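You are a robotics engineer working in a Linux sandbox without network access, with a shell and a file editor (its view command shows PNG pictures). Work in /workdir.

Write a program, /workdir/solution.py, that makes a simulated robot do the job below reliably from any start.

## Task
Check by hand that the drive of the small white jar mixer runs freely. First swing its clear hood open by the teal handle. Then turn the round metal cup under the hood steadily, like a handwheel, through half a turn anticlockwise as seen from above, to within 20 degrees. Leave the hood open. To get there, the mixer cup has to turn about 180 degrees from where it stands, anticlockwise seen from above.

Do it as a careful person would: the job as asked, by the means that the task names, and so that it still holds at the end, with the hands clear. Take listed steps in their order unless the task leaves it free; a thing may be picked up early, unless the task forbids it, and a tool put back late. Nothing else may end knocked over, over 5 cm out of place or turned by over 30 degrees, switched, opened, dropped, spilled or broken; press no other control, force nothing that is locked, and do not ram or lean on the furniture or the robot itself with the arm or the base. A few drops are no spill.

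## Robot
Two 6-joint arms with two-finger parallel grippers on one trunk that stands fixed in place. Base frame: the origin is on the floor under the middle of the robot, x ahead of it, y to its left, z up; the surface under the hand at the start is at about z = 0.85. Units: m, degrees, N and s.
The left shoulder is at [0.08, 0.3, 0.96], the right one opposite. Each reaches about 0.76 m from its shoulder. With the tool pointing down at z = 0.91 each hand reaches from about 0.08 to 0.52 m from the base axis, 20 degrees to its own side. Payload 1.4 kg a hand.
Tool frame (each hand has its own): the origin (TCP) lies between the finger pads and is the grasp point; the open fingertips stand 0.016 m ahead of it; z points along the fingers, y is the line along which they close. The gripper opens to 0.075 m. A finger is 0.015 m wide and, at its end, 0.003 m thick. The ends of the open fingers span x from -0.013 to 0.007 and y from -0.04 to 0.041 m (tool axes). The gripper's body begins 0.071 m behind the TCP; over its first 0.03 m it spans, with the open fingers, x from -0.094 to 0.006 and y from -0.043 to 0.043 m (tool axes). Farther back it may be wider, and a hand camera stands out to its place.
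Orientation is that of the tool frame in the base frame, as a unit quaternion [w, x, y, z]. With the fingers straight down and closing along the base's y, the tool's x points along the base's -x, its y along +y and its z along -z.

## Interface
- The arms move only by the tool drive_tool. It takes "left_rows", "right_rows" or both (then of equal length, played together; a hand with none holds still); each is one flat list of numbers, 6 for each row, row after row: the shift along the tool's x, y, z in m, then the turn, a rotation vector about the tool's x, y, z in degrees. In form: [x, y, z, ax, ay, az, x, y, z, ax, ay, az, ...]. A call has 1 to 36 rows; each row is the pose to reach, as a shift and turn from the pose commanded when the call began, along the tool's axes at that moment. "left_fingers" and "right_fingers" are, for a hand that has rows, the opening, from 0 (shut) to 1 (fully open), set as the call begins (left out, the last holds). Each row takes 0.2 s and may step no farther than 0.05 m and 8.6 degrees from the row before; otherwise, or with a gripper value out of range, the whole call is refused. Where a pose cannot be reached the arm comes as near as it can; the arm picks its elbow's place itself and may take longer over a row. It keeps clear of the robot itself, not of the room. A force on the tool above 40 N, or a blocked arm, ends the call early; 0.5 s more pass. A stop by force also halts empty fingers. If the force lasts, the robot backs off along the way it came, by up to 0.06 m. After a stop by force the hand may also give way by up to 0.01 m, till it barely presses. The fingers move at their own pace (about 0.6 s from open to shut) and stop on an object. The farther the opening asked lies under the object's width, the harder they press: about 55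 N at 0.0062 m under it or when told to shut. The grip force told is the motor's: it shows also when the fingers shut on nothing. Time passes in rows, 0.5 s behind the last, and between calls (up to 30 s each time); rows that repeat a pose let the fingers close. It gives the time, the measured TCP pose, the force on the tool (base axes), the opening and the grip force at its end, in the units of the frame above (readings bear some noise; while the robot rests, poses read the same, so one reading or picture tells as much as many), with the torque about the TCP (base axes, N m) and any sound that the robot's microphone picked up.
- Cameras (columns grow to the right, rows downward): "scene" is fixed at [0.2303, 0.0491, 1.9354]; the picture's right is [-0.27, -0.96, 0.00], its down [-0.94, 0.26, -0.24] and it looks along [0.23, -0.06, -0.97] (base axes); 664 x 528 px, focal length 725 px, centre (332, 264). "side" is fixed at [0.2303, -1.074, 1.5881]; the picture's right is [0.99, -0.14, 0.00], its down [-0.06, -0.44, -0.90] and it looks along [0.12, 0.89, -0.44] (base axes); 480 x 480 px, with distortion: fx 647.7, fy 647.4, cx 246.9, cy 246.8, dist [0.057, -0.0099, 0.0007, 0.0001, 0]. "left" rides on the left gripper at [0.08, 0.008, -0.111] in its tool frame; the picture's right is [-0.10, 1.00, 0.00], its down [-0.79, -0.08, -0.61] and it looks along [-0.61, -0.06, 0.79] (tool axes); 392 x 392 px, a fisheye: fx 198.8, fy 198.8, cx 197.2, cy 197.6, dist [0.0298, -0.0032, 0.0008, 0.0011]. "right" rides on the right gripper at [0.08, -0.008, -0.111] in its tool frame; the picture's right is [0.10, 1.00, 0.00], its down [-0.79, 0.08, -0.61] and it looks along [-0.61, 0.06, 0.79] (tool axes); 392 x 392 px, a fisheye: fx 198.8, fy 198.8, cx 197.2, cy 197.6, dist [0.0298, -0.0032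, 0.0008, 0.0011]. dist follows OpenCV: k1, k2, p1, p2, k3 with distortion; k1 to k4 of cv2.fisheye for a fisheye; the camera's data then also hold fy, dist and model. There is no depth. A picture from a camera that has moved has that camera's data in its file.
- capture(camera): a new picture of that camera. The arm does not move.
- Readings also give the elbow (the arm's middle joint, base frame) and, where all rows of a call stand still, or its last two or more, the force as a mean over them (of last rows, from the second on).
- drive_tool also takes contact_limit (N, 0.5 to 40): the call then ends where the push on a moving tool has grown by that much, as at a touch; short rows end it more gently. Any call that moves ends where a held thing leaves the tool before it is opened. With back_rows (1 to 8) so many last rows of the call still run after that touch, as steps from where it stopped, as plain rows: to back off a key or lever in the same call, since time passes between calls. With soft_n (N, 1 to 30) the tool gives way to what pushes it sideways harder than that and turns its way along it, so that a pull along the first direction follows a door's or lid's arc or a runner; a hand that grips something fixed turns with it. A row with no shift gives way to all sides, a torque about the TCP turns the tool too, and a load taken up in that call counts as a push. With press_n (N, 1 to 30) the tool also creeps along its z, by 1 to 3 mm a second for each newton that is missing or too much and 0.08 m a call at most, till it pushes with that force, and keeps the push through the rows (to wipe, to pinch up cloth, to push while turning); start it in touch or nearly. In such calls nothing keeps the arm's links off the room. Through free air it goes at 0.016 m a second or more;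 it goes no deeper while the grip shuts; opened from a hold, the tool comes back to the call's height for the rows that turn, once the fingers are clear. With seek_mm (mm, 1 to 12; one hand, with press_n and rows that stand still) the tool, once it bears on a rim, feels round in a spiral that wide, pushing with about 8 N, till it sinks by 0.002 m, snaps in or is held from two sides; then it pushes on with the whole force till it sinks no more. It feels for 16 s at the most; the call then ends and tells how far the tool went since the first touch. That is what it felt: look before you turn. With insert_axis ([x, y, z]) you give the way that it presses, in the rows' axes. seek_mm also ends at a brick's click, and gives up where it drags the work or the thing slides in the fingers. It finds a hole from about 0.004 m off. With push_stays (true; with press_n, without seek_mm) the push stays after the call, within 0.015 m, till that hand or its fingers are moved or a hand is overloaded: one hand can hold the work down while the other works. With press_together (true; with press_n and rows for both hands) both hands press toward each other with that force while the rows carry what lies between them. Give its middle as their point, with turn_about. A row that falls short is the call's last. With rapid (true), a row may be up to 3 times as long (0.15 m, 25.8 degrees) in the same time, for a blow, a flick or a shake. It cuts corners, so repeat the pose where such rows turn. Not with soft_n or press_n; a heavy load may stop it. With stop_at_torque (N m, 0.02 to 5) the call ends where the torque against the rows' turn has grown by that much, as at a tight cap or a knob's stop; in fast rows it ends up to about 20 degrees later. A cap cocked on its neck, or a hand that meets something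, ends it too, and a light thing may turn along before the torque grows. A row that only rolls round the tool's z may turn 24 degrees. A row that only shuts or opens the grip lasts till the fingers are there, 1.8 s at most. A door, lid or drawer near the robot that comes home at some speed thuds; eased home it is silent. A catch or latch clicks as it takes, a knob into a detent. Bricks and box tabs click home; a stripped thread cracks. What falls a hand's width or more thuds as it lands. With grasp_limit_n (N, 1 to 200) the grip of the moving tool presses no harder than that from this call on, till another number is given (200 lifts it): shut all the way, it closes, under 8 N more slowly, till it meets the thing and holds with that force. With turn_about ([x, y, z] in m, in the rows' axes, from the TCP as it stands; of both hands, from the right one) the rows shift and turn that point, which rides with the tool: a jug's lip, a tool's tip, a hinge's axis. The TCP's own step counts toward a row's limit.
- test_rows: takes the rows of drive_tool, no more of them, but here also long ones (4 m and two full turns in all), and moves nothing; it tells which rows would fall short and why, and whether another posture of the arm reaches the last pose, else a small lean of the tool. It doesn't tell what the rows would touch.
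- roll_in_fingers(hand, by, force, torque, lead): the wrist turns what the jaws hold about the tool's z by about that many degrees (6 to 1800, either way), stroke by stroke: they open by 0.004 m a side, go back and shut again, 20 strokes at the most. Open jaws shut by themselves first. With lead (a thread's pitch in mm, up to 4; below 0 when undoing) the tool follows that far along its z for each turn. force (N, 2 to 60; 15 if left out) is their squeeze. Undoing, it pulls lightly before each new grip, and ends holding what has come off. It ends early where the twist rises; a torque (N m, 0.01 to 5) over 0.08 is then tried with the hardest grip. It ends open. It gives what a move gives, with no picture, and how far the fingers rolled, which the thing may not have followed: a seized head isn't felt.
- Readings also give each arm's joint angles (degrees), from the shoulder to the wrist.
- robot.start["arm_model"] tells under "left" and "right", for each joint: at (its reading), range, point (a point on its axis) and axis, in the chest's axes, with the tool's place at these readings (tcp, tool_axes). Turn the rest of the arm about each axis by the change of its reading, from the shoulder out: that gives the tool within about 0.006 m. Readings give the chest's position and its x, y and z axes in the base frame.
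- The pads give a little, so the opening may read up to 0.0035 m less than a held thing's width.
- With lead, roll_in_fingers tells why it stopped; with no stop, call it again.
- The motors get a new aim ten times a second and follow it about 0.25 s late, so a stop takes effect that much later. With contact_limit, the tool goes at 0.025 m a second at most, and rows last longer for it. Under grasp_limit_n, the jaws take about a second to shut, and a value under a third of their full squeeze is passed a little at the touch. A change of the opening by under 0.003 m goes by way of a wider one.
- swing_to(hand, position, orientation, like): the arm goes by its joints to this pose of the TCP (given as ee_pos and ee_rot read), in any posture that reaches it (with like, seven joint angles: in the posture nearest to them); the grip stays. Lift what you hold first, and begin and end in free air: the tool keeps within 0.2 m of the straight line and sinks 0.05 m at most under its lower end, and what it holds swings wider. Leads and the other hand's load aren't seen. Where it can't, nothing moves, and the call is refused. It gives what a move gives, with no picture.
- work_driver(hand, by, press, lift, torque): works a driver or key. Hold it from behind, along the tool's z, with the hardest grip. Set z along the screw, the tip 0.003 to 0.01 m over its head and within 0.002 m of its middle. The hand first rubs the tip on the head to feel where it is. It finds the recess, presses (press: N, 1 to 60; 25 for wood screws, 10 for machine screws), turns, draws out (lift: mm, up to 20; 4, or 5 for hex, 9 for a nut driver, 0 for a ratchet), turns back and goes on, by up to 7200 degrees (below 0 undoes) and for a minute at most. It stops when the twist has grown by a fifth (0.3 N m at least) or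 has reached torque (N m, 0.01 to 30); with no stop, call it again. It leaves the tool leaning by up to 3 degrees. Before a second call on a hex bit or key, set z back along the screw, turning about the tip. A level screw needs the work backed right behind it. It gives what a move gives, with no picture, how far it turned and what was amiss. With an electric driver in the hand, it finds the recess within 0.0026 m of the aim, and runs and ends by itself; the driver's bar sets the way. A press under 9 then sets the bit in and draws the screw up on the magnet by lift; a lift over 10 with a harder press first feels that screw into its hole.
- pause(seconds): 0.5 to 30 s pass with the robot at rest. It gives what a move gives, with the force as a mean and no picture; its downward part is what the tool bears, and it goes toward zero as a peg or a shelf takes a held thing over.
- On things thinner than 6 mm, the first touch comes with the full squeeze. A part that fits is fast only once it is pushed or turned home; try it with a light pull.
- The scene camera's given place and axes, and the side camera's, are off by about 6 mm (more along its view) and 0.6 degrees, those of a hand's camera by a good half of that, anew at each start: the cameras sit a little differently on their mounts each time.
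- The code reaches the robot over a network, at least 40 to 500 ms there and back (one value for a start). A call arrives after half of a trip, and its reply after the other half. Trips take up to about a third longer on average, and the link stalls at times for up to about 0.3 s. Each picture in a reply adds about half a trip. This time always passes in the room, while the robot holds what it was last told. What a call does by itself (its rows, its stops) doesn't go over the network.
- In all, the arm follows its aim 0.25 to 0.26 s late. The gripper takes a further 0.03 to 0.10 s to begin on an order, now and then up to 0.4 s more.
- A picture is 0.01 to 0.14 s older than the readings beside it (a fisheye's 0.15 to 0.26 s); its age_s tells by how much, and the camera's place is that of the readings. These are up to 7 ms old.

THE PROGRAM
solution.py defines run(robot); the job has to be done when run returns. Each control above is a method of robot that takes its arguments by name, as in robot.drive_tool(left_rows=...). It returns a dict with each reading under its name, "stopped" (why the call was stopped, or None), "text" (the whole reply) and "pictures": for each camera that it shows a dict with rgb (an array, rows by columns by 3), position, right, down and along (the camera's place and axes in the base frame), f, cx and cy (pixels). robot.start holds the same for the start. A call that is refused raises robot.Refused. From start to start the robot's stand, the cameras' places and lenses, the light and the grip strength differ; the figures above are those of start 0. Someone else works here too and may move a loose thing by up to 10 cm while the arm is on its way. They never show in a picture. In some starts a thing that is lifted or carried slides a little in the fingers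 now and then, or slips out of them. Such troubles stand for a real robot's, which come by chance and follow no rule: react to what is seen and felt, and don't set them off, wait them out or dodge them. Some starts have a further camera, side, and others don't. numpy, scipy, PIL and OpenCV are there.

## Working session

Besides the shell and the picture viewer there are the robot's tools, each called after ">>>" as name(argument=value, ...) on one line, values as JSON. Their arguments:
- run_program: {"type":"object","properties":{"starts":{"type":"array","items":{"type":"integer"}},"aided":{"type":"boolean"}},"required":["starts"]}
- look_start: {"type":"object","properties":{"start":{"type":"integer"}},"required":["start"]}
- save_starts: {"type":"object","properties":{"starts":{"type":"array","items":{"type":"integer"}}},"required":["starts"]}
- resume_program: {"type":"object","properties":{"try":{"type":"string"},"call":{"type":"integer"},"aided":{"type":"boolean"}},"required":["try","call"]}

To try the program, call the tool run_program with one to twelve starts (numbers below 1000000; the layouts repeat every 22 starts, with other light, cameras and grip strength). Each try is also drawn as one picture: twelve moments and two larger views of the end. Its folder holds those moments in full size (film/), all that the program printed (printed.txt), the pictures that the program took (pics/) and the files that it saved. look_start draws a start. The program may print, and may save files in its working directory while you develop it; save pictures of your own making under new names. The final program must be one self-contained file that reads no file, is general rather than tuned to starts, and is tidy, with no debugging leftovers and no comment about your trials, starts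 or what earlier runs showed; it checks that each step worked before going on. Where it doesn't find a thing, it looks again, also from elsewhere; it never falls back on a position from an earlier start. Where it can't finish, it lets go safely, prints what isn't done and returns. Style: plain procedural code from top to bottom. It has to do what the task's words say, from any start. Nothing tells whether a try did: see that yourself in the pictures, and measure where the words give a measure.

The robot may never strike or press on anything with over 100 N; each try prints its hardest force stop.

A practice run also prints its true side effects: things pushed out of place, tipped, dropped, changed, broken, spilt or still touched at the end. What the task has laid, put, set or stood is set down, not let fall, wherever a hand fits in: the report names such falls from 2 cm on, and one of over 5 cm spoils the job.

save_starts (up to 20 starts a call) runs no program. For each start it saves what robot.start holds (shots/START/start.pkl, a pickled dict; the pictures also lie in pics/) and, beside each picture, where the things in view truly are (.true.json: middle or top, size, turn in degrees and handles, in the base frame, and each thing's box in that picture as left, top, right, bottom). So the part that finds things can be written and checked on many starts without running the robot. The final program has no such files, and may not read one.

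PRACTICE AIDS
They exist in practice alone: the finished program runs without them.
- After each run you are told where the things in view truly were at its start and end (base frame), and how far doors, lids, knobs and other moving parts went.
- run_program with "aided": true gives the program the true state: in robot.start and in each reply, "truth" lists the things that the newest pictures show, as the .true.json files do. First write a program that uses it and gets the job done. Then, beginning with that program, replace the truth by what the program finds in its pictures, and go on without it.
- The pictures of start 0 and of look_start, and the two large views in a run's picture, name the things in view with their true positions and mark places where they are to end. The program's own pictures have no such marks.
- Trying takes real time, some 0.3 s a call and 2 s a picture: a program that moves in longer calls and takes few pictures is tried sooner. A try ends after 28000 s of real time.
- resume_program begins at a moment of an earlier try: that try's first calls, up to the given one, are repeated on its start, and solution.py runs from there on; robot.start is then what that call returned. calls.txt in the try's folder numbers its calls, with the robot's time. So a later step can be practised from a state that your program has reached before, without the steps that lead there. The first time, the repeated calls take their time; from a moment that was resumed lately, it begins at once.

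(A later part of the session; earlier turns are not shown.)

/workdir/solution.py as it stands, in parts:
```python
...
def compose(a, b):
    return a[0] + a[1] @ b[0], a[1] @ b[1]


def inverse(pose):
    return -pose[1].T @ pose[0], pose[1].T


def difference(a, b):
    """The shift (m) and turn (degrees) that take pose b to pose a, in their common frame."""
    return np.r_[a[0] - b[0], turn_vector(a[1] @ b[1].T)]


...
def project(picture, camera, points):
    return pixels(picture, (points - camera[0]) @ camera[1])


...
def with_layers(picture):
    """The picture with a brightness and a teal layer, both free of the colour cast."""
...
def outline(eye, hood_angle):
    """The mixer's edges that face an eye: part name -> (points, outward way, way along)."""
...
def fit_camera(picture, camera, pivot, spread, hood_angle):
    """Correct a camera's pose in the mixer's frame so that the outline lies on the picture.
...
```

>>> run_program(starts=[0,1,23,31])

```text
start 0: the program ran to its end; ended at 149 s after 95 calls; force stops 0; side effects: none; picture: runs/006_start0/film.png
truly, at the start (base frame, m): mixer hood middle [0.55, 0.055, 0.977], turned to -0.0 degrees (shut 0.0, open 80.0); mixer cup middle [0.55, 0.055, 0.94], turned to -0.0 degrees (shut 0.0, open 360.0); sponge middle [0.57, -0.3, 0.866]; crucible middle [0.583, 0.305, 0.872], turned -90.0 degrees; crucible middle [0.583, 0.26, 0.872], turned -53.0 degrees; firing tray middle [0.585, 0.28, 0.857], turned -92.0 degrees; mixer start button middle [0.434, 0.047, 0.89], slid to -0.0 (shut 0.0, open 0.004); cell light switch middle [0.647, 0.315, 1.016], turned to 90.0 degrees (shut 0.0, open 90.0); jar mixer middle [0.545, 0.055, 0.9], turned -90.0 degrees; cell power switch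 middle [0.648, 0.26, 1.016], turned to 90.0 degrees (shut 0.0, open 90.0); jar mixer cord middle [0.606, -0.105, 0.863]; mixer time dial middle [0.429, 0.006, 0.888], turned to 0.0 degrees (shut 0.0, open 90.0); next button middle [0.652, 0.37, 1.018], slid to -0.0 (shut 0.0, open 0.004); jar mixer plug middle [0.663, -0.16, 0.945], turned -90.0 degrees; emergency stop button middle [0.63, 0.26, 1.093], slid to 0.0 (shut 0.0, open 0.008); back button middle [0.652, 0.425, 1.018], slid to -0.0 (shut 0.0, open 0.004)
truly, at the end (base frame, m): mixer hood middle [0.639, 0.055, 1.039], turned to 79.6 degrees (shut 0.0, open 80.0); mixer cup middle [0.55, 0.055, 0.94], turned to 183.7 degrees (shut 0.0, open 360.0); sponge middle [0.57, -0.3, 0.866]; crucible middle [0.583, 0.26, 0.872], turned -53.0 degrees; emergency stop button middle [0.63, 0.26, 1.093], slid to 0.0 (shut 0.0, open 0.008); crucible middle [0.583, 0.305, 0.872], turned -90.0 degrees; mixer start button middle [0.434, 0.047, 0.89], slid to -0.0 (shut 0.0, open 0.004); firing tray middle [0.585, 0.28, 0.857], turned -92.0 degrees; cell power switch middle [0.648, 0.26, 1.016], turned to 90.0 degrees (shut 0.0, open 90.0); cell light switch middle [0.647, 0.315, 1.016], turned to 90.0 degrees (shut 0.0, open 90.0); next button middle [0.652, 0.37, 1.018], slid to -0.0 (shut 0.0, open 0.004); mixer time dial middle [0.429, 0.006, 0.888], turned to 0.0 degrees (shut 0.0, open 90.0); jar mixer middle [0.545, 0.055, 0.9], turned -90.0 degrees; jar mixer plug middle [0.663, -0.16, 0.945], turned -90.0 degrees; cleaner spray bottle trigger middle [0.678, -0.322, 1.075], turned to -0.0 degrees (shut 0.0, open 20.0); back button middle [0.652, 0.425, 1.018], slid to -0.0 (shut 0.0, open 0.004)
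truly, parts that move: mixer hood turns from 0 (shut) to 80 (open) degrees: -0 at the start, -0 to 79.6 on the way, 79.6 at the end; mixer cup turns from 0 (shut) to 360 (open) degrees: -0 at the start, -0 to 183.7 on the way, 183.7 at the end; mixer start button slides from 0 (shut) to 4 (open) mm: -0 at the start, -0 to -0 on the way, -0 at the end; cell light switch turns from 0 (shut) to 90 (open) degrees: 90 at the start, 90 to 90 on the way, 90 at the end; cell power switch turns from 0 (shut) to 90 (open) degrees: 90 at the start, 90 to 90 on the way, 90 at the end; mixer time dial turns from 0 (shut) to 90 (open) degrees: 0 at the start, 0 to 0 on the way, 0 at the end; next button slides from 0 (shut) to 4 (open) mm: -0 at the start, -0 to -0 on the way, -0 at the end; emergency stop button slides from 0 (shut) to 8 (open) mm: 0 at the start, 0 to 0 on the way, 0 at the end
The hood is open.
The cup has turned by 183 of 180 degrees.

start 1: the program ran to its end; ended at 191 s after 120 calls; force stops 0; side effects: none; picture: runs/006_start1/film.png
truly, at the start (base frame, m): mixer hood middle [0.55, -0.045, 0.977], turned to -0.0 degrees (shut 0.0, open 80.0); mixer cup middle [0.55, -0.045, 0.94], turned to -0.0 degrees (shut 0.0, open 360.0); sponge middle [0.57, -0.4, 0.866]; crucible middle [0.583, 0.205, 0.872], turned -90.0 degrees; mixer time dial middle [0.429, -0.094, 0.888], turned to 0.0 degrees (shut 0.0, open 90.0); firing tray middle [0.585, 0.18, 0.857], turned -92.0 degrees; crucible middle [0.583, 0.16, 0.872], turned -53.0 degrees; jar mixer cord middle [0.606, -0.205, 0.863]; mixer start button middle [0.434, -0.053, 0.89], slid to -0.0 (shut 0.0, open 0.004); jar mixer plug middle [0.663, -0.26, 0.945], turned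 -90.0 degrees; back button middle [0.652, 0.325, 1.018], slid to -0.0 (shut 0.0, open 0.004); next button middle [0.652, 0.27, 1.018], slid to -0.0 (shut 0.0, open 0.004); cell light switch middle [0.647, 0.215, 1.016], turned to 90.0 degrees (shut 0.0, open 90.0); jar mixer middle [0.545, -0.045, 0.9], turned -90.0 degrees; cell power switch middle [0.648, 0.16, 1.016], turned to 90.0 degrees (shut 0.0, open 90.0); emergency stop button middle [0.63, 0.16, 1.093], slid to 0.0 (shut 0.0, open 0.008)
truly, at the end (base frame, m): mixer hood middle [0.639, -0.045, 1.039], turned to 79.3 degrees (shut 0.0, open 80.0); mixer cup middle [0.55, -0.045, 0.94], turned to 178.9 degrees (shut 0.0, open 360.0); mixer time dial middle [0.429, -0.094, 0.888], turned to 0.0 degrees (shut 0.0, open 90.0); crucible middle [0.583, 0.205, 0.872], turned -90.0 degrees; mixer start button middle [0.434, -0.053, 0.89], slid to -0.0 (shut 0.0, open 0.004); crucible middle [0.583, 0.16, 0.872], turned -53.0 degrees; firing tray middle [0.585, 0.18, 0.857], turned -92.0 degrees; next button middle [0.652, 0.27, 1.018], slid to -0.0 (shut 0.0, open 0.004); cell light switch middle [0.647, 0.215, 1.016], turned to 90.0 degrees (shut 0.0, open 90.0); sponge middle [0.57, -0.4, 0.866]; back button middle [0.652, 0.325, 1.018], slid to -0.0 (shut 0.0, open 0.004); jar mixer cord middle [0.606, -0.205, 0.863]; jar mixer plug middle [0.663, -0.26, 0.945], turned -90.0 degrees; emergency stop button middle [0.63, 0.16, 1.093], slid to 0.0 (shut 0.0, open 0.008); cell power switch middle [0.648, 0.16, 1.016], turned to 90.0 degrees (shut 0.0, open 90.0); jar mixer middle [0.545, -0.045, 0.9], turned -90.0 degrees
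truly, parts that move: mixer hood turns from 0 (shut) to 80 (open) degrees: -0 at the start, -0 to 79.3 on the way, 79.3 at the end; mixer cup turns from 0 (shut) to 360 (open) degrees: -0 at the start, -0.6 to 178.9 on the way, 178.9 at the end; mixer time dial turns from 0 (shut) to 90 (open) degrees: 0 at the start, 0 to 0 on the way, 0 at the end; mixer start button slides from 0 (shut) to 4 (open) mm: -0 at the start, -0 to -0 on the way, -0 at the end; back button slides from 0 (shut) to 4 (open) mm: -0 at the start, -0 to -0 on the way, -0 at the end; next button slides from 0 (shut) to 4 (open) mm: -0 at the start, -0 to -0 on the way, -0 at the end; cell light switch turns from 0 (shut) to 90 (open) degrees: 90 at the start, 90 to 90 on the way, 90 at the end; cell power switch turns from 0 (shut) to 90 (open) degrees: 90 at the start, 90 to 90 on the way, 90 at the end
Trouble: the cup has turned by 172 degrees.
The hood is open.
The cup has turned by 176 of 180 degrees.

start 23: the program ran to its end; ended at 184 s after 117 calls; force stops 0; side effects: none; picture: runs/006_start23/film.png
truly, at the start (base frame, m): mixer hood middle [0.55, -0.045, 0.977], turned to -0.0 degrees (shut 0.0, open 80.0); mixer cup middle [0.55, -0.045, 0.94], turned to -0.0 degrees (shut 0.0, open 360.0); sponge middle [0.57, -0.4, 0.866]; crucible middle [0.583, 0.205, 0.872], turned -90.0 degrees; mixer time dial middle [0.429, -0.094, 0.888], turned to 0.0 degrees (shut 0.0, open 90.0); firing tray middle [0.585, 0.18, 0.857], turned -92.0 degrees; crucible middle [0.583, 0.16, 0.872], turned -53.0 degrees; jar mixer cord middle [0.606, -0.205, 0.863]; mixer start button middle [0.434, -0.053, 0.89], slid to -0.0 (shut 0.0, open 0.004); jar mixer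 plug middle [0.663, -0.26, 0.945], turned -90.0 degrees; next button middle [0.652, 0.27, 1.018], slid to -0.0 (shut 0.0, open 0.004); cell light switch middle [0.647, 0.215, 1.016], turned to 90.0 degrees (shut 0.0, open 90.0); jar mixer middle [0.545, -0.045, 0.9], turned -90.0 degrees; cell power switch middle [0.648, 0.16, 1.016], turned to 90.0 degrees (shut 0.0, open 90.0); emergency stop button middle [0.63, 0.16, 1.093], slid to 0.0 (shut 0.0, open 0.008); cleaner spray bottle middle [0.715, -0.422, 0.985], turned 0.0 degrees
truly, at the end (base frame, m): mixer hood middle [0.639, -0.045, 1.039], turned to 79.6 degrees (shut 0.0, open 80.0); mixer cup middle [0.55, -0.045, 0.94], turned to 181.2 degrees (shut 0.0, open 360.0); mixer time dial middle [0.429, -0.094, 0.888], turned to 0.0 degrees (shut 0.0, open 90.0); crucible middle [0.583, 0.205, 0.872], turned -90.0 degrees; mixer start button middle [0.434, -0.053, 0.89], slid to -0.0 (shut 0.0, open 0.004); crucible middle [0.583, 0.16, 0.872], turned -53.0 degrees; firing tray middle [0.585, 0.18, 0.857], turned -92.0 degrees; next button middle [0.652, 0.27, 1.018], slid to -0.0 (shut 0.0, open 0.004); cell light switch middle [0.647, 0.215, 1.016], turned to 90.0 degrees (shut 0.0, open 90.0); sponge middle [0.57, -0.4, 0.866]; back button middle [0.652, 0.325, 1.018], slid to -0.0 (shut 0.0, open 0.004); jar mixer cord middle [0.606, -0.205, 0.863]; jar mixer plug middle [0.663, -0.26, 0.945], turned -90.0 degrees; emergency stop button middle [0.63, 0.16, 1.093], slid to 0.0 (shut 0.0, open 0.008); cell power switch middle [0.648, 0.16, 1.016], turned to 90.0 degrees (shut 0.0, open 90.0); jar mixer middle [0.545, -0.045, 0.9], turned -90.0 degrees
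truly, parts that move: mixer hood turns from 0 (shut) to 80 (open) degrees: -0 at the start, -0 to 79.6 on the way, 79.6 at the end; mixer cup turns from 0 (shut) to 360 (open) degrees: -0 at the start, -0.5 to 181.2 on the way, 181.2 at the end; mixer time dial turns from 0 (shut) to 90 (open) degrees: 0 at the start, 0 to 0 on the way, 0 at the end; mixer start button slides from 0 (shut) to 4 (open) mm: -0 at the start, -0 to -0 on the way, -0 at the end; next button slides from 0 (shut) to 4 (open) mm: -0 at the start, -0 to -0 on the way, -0 at the end; cell light switch turns from 0 (shut) to 90 (open) degrees: 90 at the start, 90 to 90 on the way, 90 at the end; cell power switch turns from 0 (shut) to 90 (open) degrees: 90 at the start, 90 to 90 on the way, 90 at the end; emergency stop button slides from 0 (shut) to 8 (open) mm: 0 at the start, 0 to 0 on the way, 0 at the end
Trouble: the cup has turned by 172 degrees.
The hood is open.
The cup has turned by 179 of 180 degrees.

start 31: the program ran to its end; ended at 170 s after 92 calls; force stops 0; side effects: none; picture: runs/006_start31/film.png
truly, at the start (base frame, m): mixer hood middle [0.55, -0.045, 0.977], turned to -0.0 degrees (shut 0.0, open 80.0); mixer cup middle [0.55, -0.045, 0.94], turned to -0.0 degrees (shut 0.0, open 360.0); crucible middle [0.583, 0.205, 0.872], turned -90.0 degrees; mixer time dial middle [0.429, -0.094, 0.888], turned to 0.0 degrees (shut 0.0, open 90.0); firing tray middle [0.585, 0.18, 0.857], turned -92.0 degrees; jar mixer cord middle [0.606, -0.205, 0.863]; crucible middle [0.583, 0.16, 0.872], turned -53.0 degrees; mixer start button middle [0.434, -0.053, 0.89], slid to -0.0 (shut 0.0, open 0.004); jar mixer plug middle [0.663, -0.26, 0.945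], turned -90.0 degrees; back button middle [0.652, 0.325, 1.018], slid to -0.0 (shut 0.0, open 0.004); next button middle [0.652, 0.27, 1.018], slid to -0.0 (shut 0.0, open 0.004); cell light switch middle [0.647, 0.215, 1.016], turned to 90.0 degrees (shut 0.0, open 90.0); jar mixer middle [0.545, -0.045, 0.9], turned -90.0 degrees; cell power switch middle [0.648, 0.16, 1.016], turned to 90.0 degrees (shut 0.0, open 90.0); emergency stop button middle [0.63, 0.16, 1.093], slid to 0.0 (shut 0.0, open 0.008); cleaner spray bottle middle [0.715, -0.422, 0.985], turned 0.0 degrees
truly, at the end (base frame, m): mixer hood middle [0.639, -0.045, 1.039], turned to 79.7 degrees (shut 0.0, open 80.0); mixer cup middle [0.55, -0.045, 0.94], turned to 175.7 degrees (shut 0.0, open 360.0); mixer time dial middle [0.429, -0.094, 0.888], turned to 0.0 degrees (shut 0.0, open 90.0); mixer start button middle [0.434, -0.053, 0.89], slid to -0.0 (shut 0.0, open 0.004); crucible middle [0.583, 0.205, 0.872], turned -90.0 degrees; next button middle [0.652, 0.27, 1.018], slid to -0.0 (shut 0.0, open 0.004); cell light switch middle [0.647, 0.215, 1.016], turned to 90.0 degrees (shut 0.0, open 90.0); sponge middle [0.57, -0.4, 0.866]; crucible middle [0.583, 0.16, 0.872], turned -53.0 degrees; back button middle [0.652, 0.325, 1.018], slid to -0.0 (shut 0.0, open 0.004); firing tray middle [0.585, 0.18, 0.857], turned -92.0 degrees; jar mixer cord middle [0.606, -0.205, 0.863]; emergency stop button middle [0.63, 0.16, 1.093], slid to 0.0 (shut 0.0, open 0.008); jar mixer plug middle [0.663, -0.26, 0.945], turned -90.0 degrees; cell power switch middle [0.648, 0.16, 1.016], turned to 90.0 degrees (shut 0.0, open 90.0); jar mixer middle [0.545, -0.045, 0.9], turned -90.0 degrees
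truly, parts that move: mixer hood turns from 0 (shut) to 80 (open) degrees: -0 at the start, -0 to 79.7 on the way, 79.7 at the end; mixer cup turns from 0 (shut) to 360 (open) degrees: -0 at the start, -0.3 to 175.7 on the way, 175.7 at the end; mixer time dial turns from 0 (shut) to 90 (open) degrees: 0 at the start, 0 to 0 on the way, 0 at the end; mixer start button slides from 0 (shut) to 4 (open) mm: -0 at the start, -0 to -0 on the way, -0 at the end; back button slides from 0 (shut) to 4 (open) mm: -0 at the start, -0 to -0 on the way, -0 at the end; next button slides from 0 (shut) to 4 (open) mm: -0 at the start, -0 to -0 on the way, -0 at the end; cell light switch turns from 0 (shut) to 90 (open) degrees: 90 at the start, 90 to 90 on the way, 90 at the end; cell power switch turns from 0 (shut) to 90 (open) degrees: 90 at the start, 90 to 90 on the way, 90 at the end
The hood is open.
The cup has turned by 174 of 180 degrees.
```

```bash
cd /workdir; grep -v "^   " runs/006_start1/dbg.txt | sed "s/'//g" | cut -c1-170; echo; sed -n '/hood by hand/,/turned by mark/p' runs/006_start1/dbg.txt | grep -v look | head -32 | cut -c1-150; ls runs/006_start1/pics | grep right.png | tr '\n' ' '
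```

```text
mount [ 0.9 -3.7 -1.3] 0.3
mount [4.  3.8 1.7] 0.7
survey scene (array([ 0.5497, -0.0451,  0.85  ]), np.float64(-1.5737797959294426), 0.0)
look 0 {disc: 47, panel: 31, block: 2, body: 39, cup: 7} err [ 6.2 -4.4 -1.7 -0.1  1.3  2.5] tool [-180.3  -16.   174. ]
hood -0.5
look 1 {disc: 47, panel: 27, block: 0, body: 34, cup: 7, handle: 27} err [ 6.8 -3.6 -0.7 -0.3  1.4  2.3] tool [-134.6   -8.7  153.7]
look 2 {disc: 40, panel: 35, block: 0, body: 25, cup: 6, handle: 25} err [ 5.9 -3.4 -1.1 -0.3  1.2  2.3] tool [-111.5   -3.1  144.3]
survey scene (array([ 0.5491, -0.0454,  0.85  ]), np.float64(-0.4495623153134243), 79.0)
look 3 {disc: 49, panel: 0, block: 10, body: 16, cup: 5} err [ 7.1  0.4 -2.2  0.2  0.2  2.9] tool [-67.7 -72.3 170.1]
mark -88.9 0.48 off 45
look 4 {disc: 49, panel: 44, block: 1, body: 41, cup: 6} err [ 4.5 -3.9 -0.5 -0.1  1.2  2. ] tool [-116.2    2.6  184.3]
hood by hand 81.0
look 5 {disc: 49, panel: 0, block: 9, body: 15, cup: 6} err [ 6.1 -1.2 -1.6  0.1  0.3  2. ] tool [-39.9 -36.  141.9]
look 6 {disc: 48, panel: 32, block: 4, body: 32, cup: 5} err [ 2.9 -2.  -0.6 -0.2  1.4  2. ] tool [-44.5  17.1 140.2]
look 7 {disc: 45, panel: 25, block: 4, body: 33, cup: 4} err [ 4.5 -3.  -0.9 -0.2  1.2  1.8] tool [-24.   10.3 112.6]
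turned 60.068513399926864
look 8 {disc: 49, panel: 0, block: 9, body: 15, cup: 2} err [ 5.8 -1.4 -1.4  0.2  0.2  2. ] tool [-38.  -33.9 139.6]
look 9 {disc: 48, panel: 29, block: 4, body: 32, cup: 4} err [ 3.2 -2.2 -0.9 -0.2  1.3  1.9] tool [-45.9  16.8 140.2]
look 10 {disc: 47, panel: 25, block: 4, body: 30, cup: 4} err [ 4.5 -3.1 -0.8 -0.1  1.2  1.9] tool [-24.4   9.6 110.9]
turned 119.93202799374754
look 11 {disc: 49, panel: 0, block: 9, body: 15, cup: 2} err [ 5.6 -0.8 -1.3  0.2  0.1  1.4] tool [-37.1 -33.9 139.2]
look 12 {disc: 49, panel: 29, block: 4, body: 32, cup: 5} err [ 3.2 -2.2 -0.9 -0.2  1.3  1.9] tool [-47.5  17.4 140. ]
look 13 {disc: 44, panel: 27, block: 4, body: 34, cup: 4} err [ 4.6 -3.1 -0.7 -0.2  1.2  1.8] tool [-25.5  10.1 112.1]
turned 179.61691666916656
look 14 {disc: 49, panel: 0, block: 11, body: 14, cup: 5} err [ -3.7 -12.7  16.1  -3.3  -2.8   2.5] tool [-66.3  82.6 151.1]
mark 83.5 0.51 off -47
turned by mark 172.37568675186938
Trouble: the cup has turned by 172 degrees.
survey scene (array([ 0.5492, -0.0454,  0.85  ]), np.float64(-0.482776889504673), 79.0)
look 15 {disc: 49, panel: 44, block: 1, body: 42, cup: 6} err [ 5.2 -1.2 -0.5 -0.2  1.3  0.8] tool [-119.2   -2.5  179.2]
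hood by hand 81.0
look 16 {disc: 46, panel: 37, block: 3, body: 33, cup: 2} err [ 5.1 -1.  -0.6 -0.4  1.   0.5] tool [-51.  -13.4 137.2]
look 17 {disc: 45, panel: 36, block: 2, body: 36, cup: 2} err [ 3.8  1.  -0.1 -0.4  1.2  0.6] tool [-48.3  -9.2 139.6]
look 18 {disc: 45, panel: 33, block: 1, body: 34, cup: 1} err [ 5.4 -1.2 -1.1 -0.   1.   0.9] tool [-24.7   0.3 112.7]
turned 178.85151447520926
look 19 {disc: 49, panel: 9, block: 10, body: 15, cup: 6} err [ -3.8 -11.8  17.3  -3.6  -2.9   2.1] tool [-69.5  69.3 165.2]
mark 86.6 0.55 off -48
turned by mark 175.5032014394053
survey scene (array([ 0.5492, -0.0455,  0.85  ]), np.float64(-0.45662457120142147), 79.0)

hood by hand 81.0
   r t 58.9 n 10 lag [ 2.  -0.1 -1.9 -0.3  0.2  0.4] F [-6.0, -2.0, -2.8] op 0.0745 0.1 [ 21.  15.   0. 100.  10.  73. -11.] 
   r t 59.9 n 2 lag [ 1.2 -0.7 -1.7 -0.1  0.2  0.3] F [-3.6, -1.5, -1.3] op 0.0745 0.1 [ 21.  15.   0. 100.  10.  73. -11.] 
   r t 63.7 n 14 lag [ 0.6  0.8 -2.  -0.1  0.1 -0.2] F [-3.7, -4.7, -1.3] op 0.0745 0.0 [ 42.  32.   0.  73.  37. 137.  44.] 
   r t 65.9 n 6 lag [ 0.9 -0.9 -7.  -0.1  0.8  0.3] F [-2.0, -0.3, 2.1] op 0.0688 0.1 [ 40.  35.   0.  73.  33. 135.  41.] 
   r t 66.9 n 2 lag [-0.2 -1.8 -7.5 -0.4  0.9 -0.1] F [-3.4, -2.1, 1.3] op 0.0688 0.2 [ 39.  36.   0.  74.  32. 134.  41.] 
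   r t 69.2 n 7 lag [ 4.3  0.6 -1.5  0.3 -0.   0. ] F [-4.4, -3.4, -0.2] op 0.0688 0.0 [ 37.  38.   0.  74.  29. 133.  39.] 
   r t 70.2 n 2 lag [ 2.5 -1.3 -1.7  0.1  0.1 -0.2] F [-4.9, -4.0, -0.7] op 0.0688 0.1 [ 37.  39.   0.  72.  29. 133.  39.] 
   r t 71.2 n 2 lag [ 1.1 -1.3 -1.4  0.   0.2 -0.2] F [-0.5, 0.8, 0.4] op 0.0688 0.0 [ 37.  39.   0.  72.  29. 133.  39.] 
   r t 74.0 n 6 lag [ 1.8 -0.6 -0.7  0.2  0.  -0.1] F [-3.6, -2.1, 0.0] op 0.046 30.5 [ 37.  39.   0.  72.  29. 134.  39.] 
   r t 79.0 n 22 lag [ 2.3 -2.4 -1.4 -0.   0.4 -0.1] F [-4.5, -1.6, -1.7] op 0.0452 27.2 [ 23.  28.   0.  94.   2.  75. -10.] 
turned 60.068513399926864
   r t 82.0 n 6 lag [ 2.5 -2.8 -1.6 -0.   0.4  0. ] F [0.4, 0.6, -0.5] op 0.0684 0.1 [ 23.  28.   0.  94.   2.  75. -10.] 
   r t 83.4 n 4 lag [-2.9 -3.3  2.5 -0.1  0.   0.2] F [4.6, 2.7, -0.3] op 0.0684 0.1 [ 23.  25.   0.  97.   3.  74. -10.] 
   r t 84.8 n 4 lag [-2.4 -3.1  3.  -0.1 -0.1  0.1] F [2.3, 1.7, 0.5] op 0.0684 0.2 [ 21.  17.   0. 100.   8.  73. -11.] 
   r t 85.8 n 2 lag [-2.4 -2.7  2.3 -0.1 -0.2  0.4] F [4.3, 2.3, -0.6] op 0.0684 0.2 [ 21.  16.   0. 101.   8.  73. -11.] 
   r t 89.5 n 14 lag [ 1.1  1.  -1.1 -0.2  0.2 -0.5] F [-4.0, -6.0, -1.7] op 0.0684 0.0 [ 42.  31.   0.  75.  37. 136.  44.] 
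   r t 90.5 n 2 lag [ 0.   1.2 -1.2 -0.1 -0.2 -0.2] F [-2.7, -5.0, -1.6] op 0.0684 0.0 [ 42.  32.   0.  72.  39. 137.  45.] 
   r t 92.7 n 6 lag [ 1.9 -0.6 -4.3 -0.1  0.5  0.1] F [-3.8, -2.2, -0.1] op 0.0684 0.1 [ 40.  36.   0.  73.  34. 136.  43.] 
   r t 93.7 n 2 lag [ 1.3 -0.8 -6.6 -0.5  0.5  0.3] F [-1.7, -1.1, 0.5] op 0.0684 0.1 [ 40.  36.   0.  73.  34. 135.  42.] 
   r t 94.7 n 2 lag [ 0.7 -1.2 -6.4 -0.6  0.7  0.2] F [1.0, 1.2, 0.4] op 0.0684 0.0 [ 40.  36.   0.  74.  32. 135.  42.] 
   r t 97.1 n 7 lag [ 4.1  0.8 -1.4  0.  -0.1  0.1] F [-4.6, -4.1, -0.7] op 0.0684 0.0 [ 37.  38.   0.  74.  29. 134.  39.] 
   r t 98.1 n 2 lag [ 2.3  0.2 -1.4  0.1  0.1  0.1] F [-4.6, -3.2, -0.9] op 0.0684 0.0 [ 37.  39.   0.  73.  29. 134.  39.] 
   r t 100.9 n 6 lag [ 2.4  0.6 -1.6  0.2  0.1  0.1] F [-5.0, -4.2, 0.5] op 0.0452 31.1 [ 37.  39.   0.  73.  29. 134.  39.] 
   r t 105.7 n 21 lag [ 3.6 -0.7 -2.4  0.1 -0.1  0.2] F [-5.6, -2.1, 0.7] op 0.0452 31.3 [ 23.  28.   0.  94.   3.  75. -10.] 
turned 119.93202799374754
   r t 108.7 n 6 lag [ 4.1 -1.9 -2.6  0.  -0.1  0.3] F [-0.5, -0.3, -0.3] op 0.0684 0.1 [ 24.  28.   0.  94.   3.  75. -10.] 
   r t 110.1 n 4 lag [-2.2 -2.3  4.2  0.3 -0.1  0.1] F [5.2, 3.0, 0.5] op 0.0684 0.1 [ 23.  25.   0.  97.   3.  74. -10.] 
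   r t 111.5 n 4 lag [-2.7 -2.2  2.9  0.1  0.1  0.3] F [3.3, 2.2, 0.9] op 0.0684 0.0 [ 21.  17.   0. 100.   7.  73. -11.] 
   r t 112.7 n 2 lag [-3.3 -2.4  2.6  0.2  0.2  0.3] F [4.1, 2.7, 0.2] op 0.0684 0.0 [ 21.  16.   0. 101.   8.  73. -11.] 
   r t 116.4 n 14 lag [ 0.2  1.6 -2.  -0.3  0.3 -0.1] F [-3.5, -5.5, -1.4] op 0.0684 0.1 [ 42.  31.   0.  74.  38. 137.  45.] 
   r t 117.4 n 2 lag [ 0.6  2.  -1.6 -0.4 -0.  -0.2] F [-2.3, -4.6, -2.2] op 0.0684 0.0 [ 42.  32.   0.  73.  39. 137.  46.] 
000_right.png 005_right.png 010_right.png 014_right.png 016_right.png 020_right.png 027_right.png 036_right.png 043_right.png 046_right.png 049_right.png 052_right.png 057_right.png 061_right.png 067_right.png 071_right.png 075_right.png 079_right.png 083_right.png 089_right.png 093_right.png 096_right.png 100_right.png 104_right.png 119_right.png 121_right.png 123_right.png 127_right.png 129_right.png 132_right.png 
```

View /workdir/runs/006_start1/film.png

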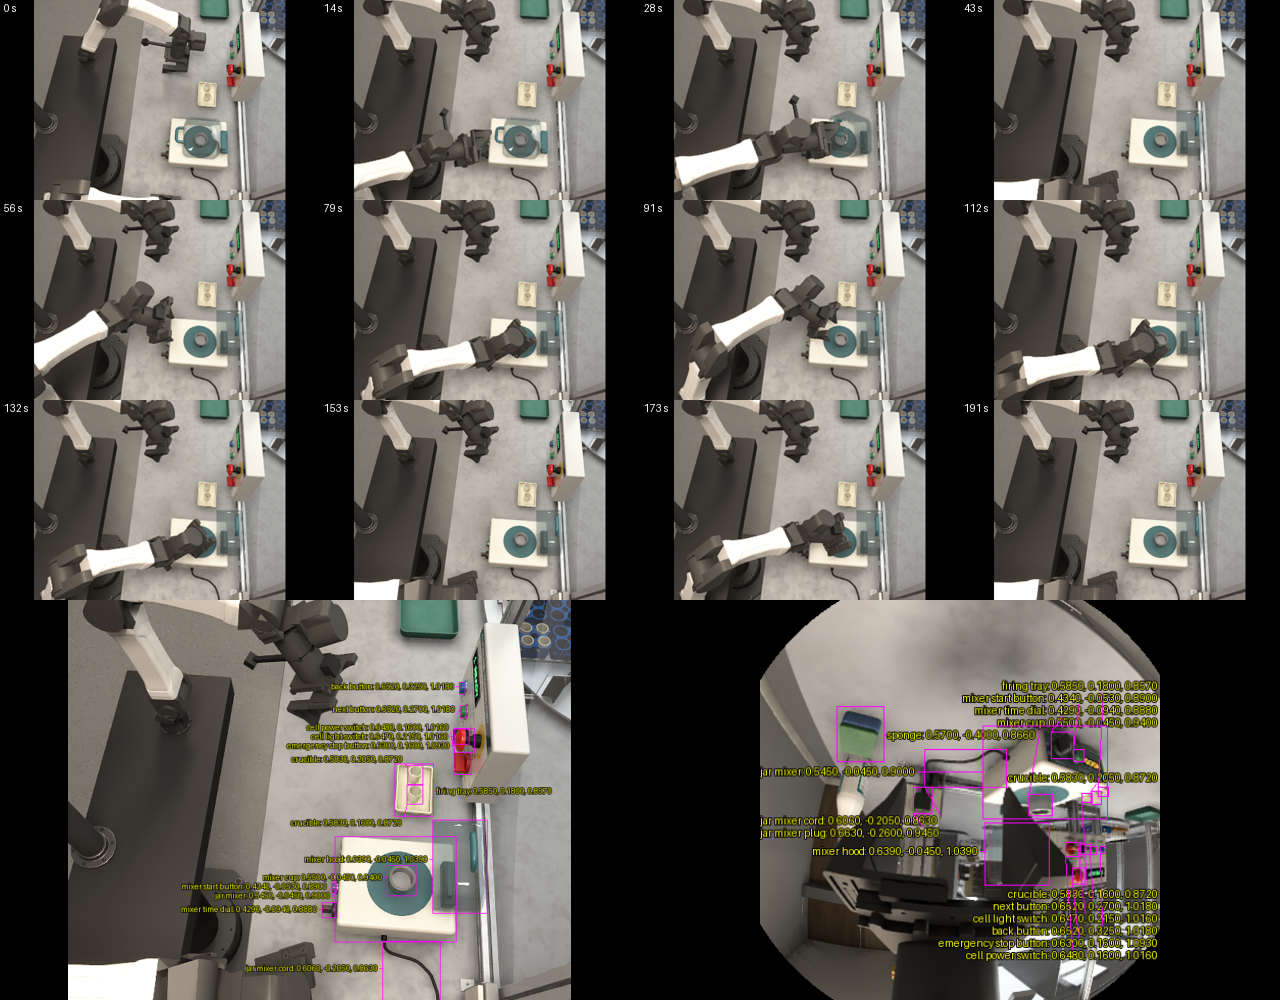

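```bash
cd /workdir; nproc; cat > t20.py <<'E'
import os;os.environ['OMP_NUM_THREADS']='1';os.environ['OPENBLAS_NUM_THREADS']='1'
import sys,pickle,numpy as np,glob
import solution as S
from multiprocessing import Pool
logs=[L for r in sorted(glob.glob('runs/00[56]_*/log.pkl')) for L in pickle.load(open(r,'rb'))]
def shares(p,cam,sup,hood):
    out={}
    for n,(pts,_,_) in S.outline(cam[0],hood).items():
        at=S.project(p,cam,pts);out[n]=int(((at>6)&(at<385)).all(1).sum())
    return out
def one(k):
    L=logs[k];p=S.with_layers(L['picture']);rng=np.random.default_rng(k);res=[]
    for d in (0,0.025,0.04,0.06,0.1):
        a=rng.uniform(0,6.28);sh=d*np.array([np.cos(a),np.sin(a),0])
        g=(L['camera'][0]+sh,L['camera'][1]);piv=S.compose(g,S.inverse(L['mount']))[0]
        cam,sup=S.fit_camera(p,g,piv,S.HAND_DOUBT,L['hood'])
        e=S.difference(S.compose(cam,S.inverse(L['mount'])),S.compose(L['camera'],S.inverse(L['mount'])))
        res.append((k,d,np.linalg.norm(e[:3])*1e3,np.linalg.norm(e[3:]),sup,shares(p,cam,sup,L['hood'])))
    return res
if __name__=='__main__':
    R=sum(Pool(4).map(one,range(len(logs))),[])
    pickle.dump(R,open('t20.pkl','wb'))
    for d in (0,0.025,0.04,0.06,0.1):
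        r=[x for x in R if x[1]==d];ok=[x[2]<4 and x[3]<2.5 for x in r]
        acc=[x[4]['disc']>=20 and x[4]['panel']+x[4]['block']+x[4]['body']>=10 for x in r]
        print(d,len(r),'right',sum(ok),'right but rejected',sum(o and not a for o,a in zip(ok,acc)),'wrong accepted',sum(a and not o for o,a in zip(ok,acc)))
    def sh(x):
        ks=('panel','block','body');return x[4]['disc']/max(x[5]['disc'],1),sum(x[4][k] for k in ks)/max(sum(x[5][k] for k in ks),1)
    good=np.array([sh(x) for x in R if x[2]<4 and x[3]<2.5]);print('good min',np.sort(good,0)[:6].T)
    for x in R:
        if not(x[2]<4 and x[3]<2.5) and x[4]['disc']>=20 and x[4]['panel']+x[4]['block']+x[4]['body']>=10: print(x[0],x[1],round(x[2],1),round(x[3],1),np.round(sh(x),2))
E
python t20.py
```

```text
2
0 81 right 81 right but rejected 0 wrong accepted 0
0.025 81 right 81 right but rejected 0 wrong accepted 0
0.04 81 right 81 right but rejected 0 wrong accepted 0
0.06 81 right 70 right but rejected 0 wrong accepted 1
0.1 81 right 2 right but rejected 0 wrong accepted 4
good min [[0.7959 0.8163 0.8163 0.8163 0.8163 0.8163]
 [0.6905 0.6905 0.6905 0.6905 0.6905 0.6905]]
46 0.1 24.2 2.8 [0.78 0.44]
60 0.1 78.0 5.7 [0.62 0.58]
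65 0.1 78.6 6.9 [0.56 0.56]
67 0.1 18.9 7.0 [0.57 0.15]
79 0.06 34.9 2.6 [0.5  0.37]
```

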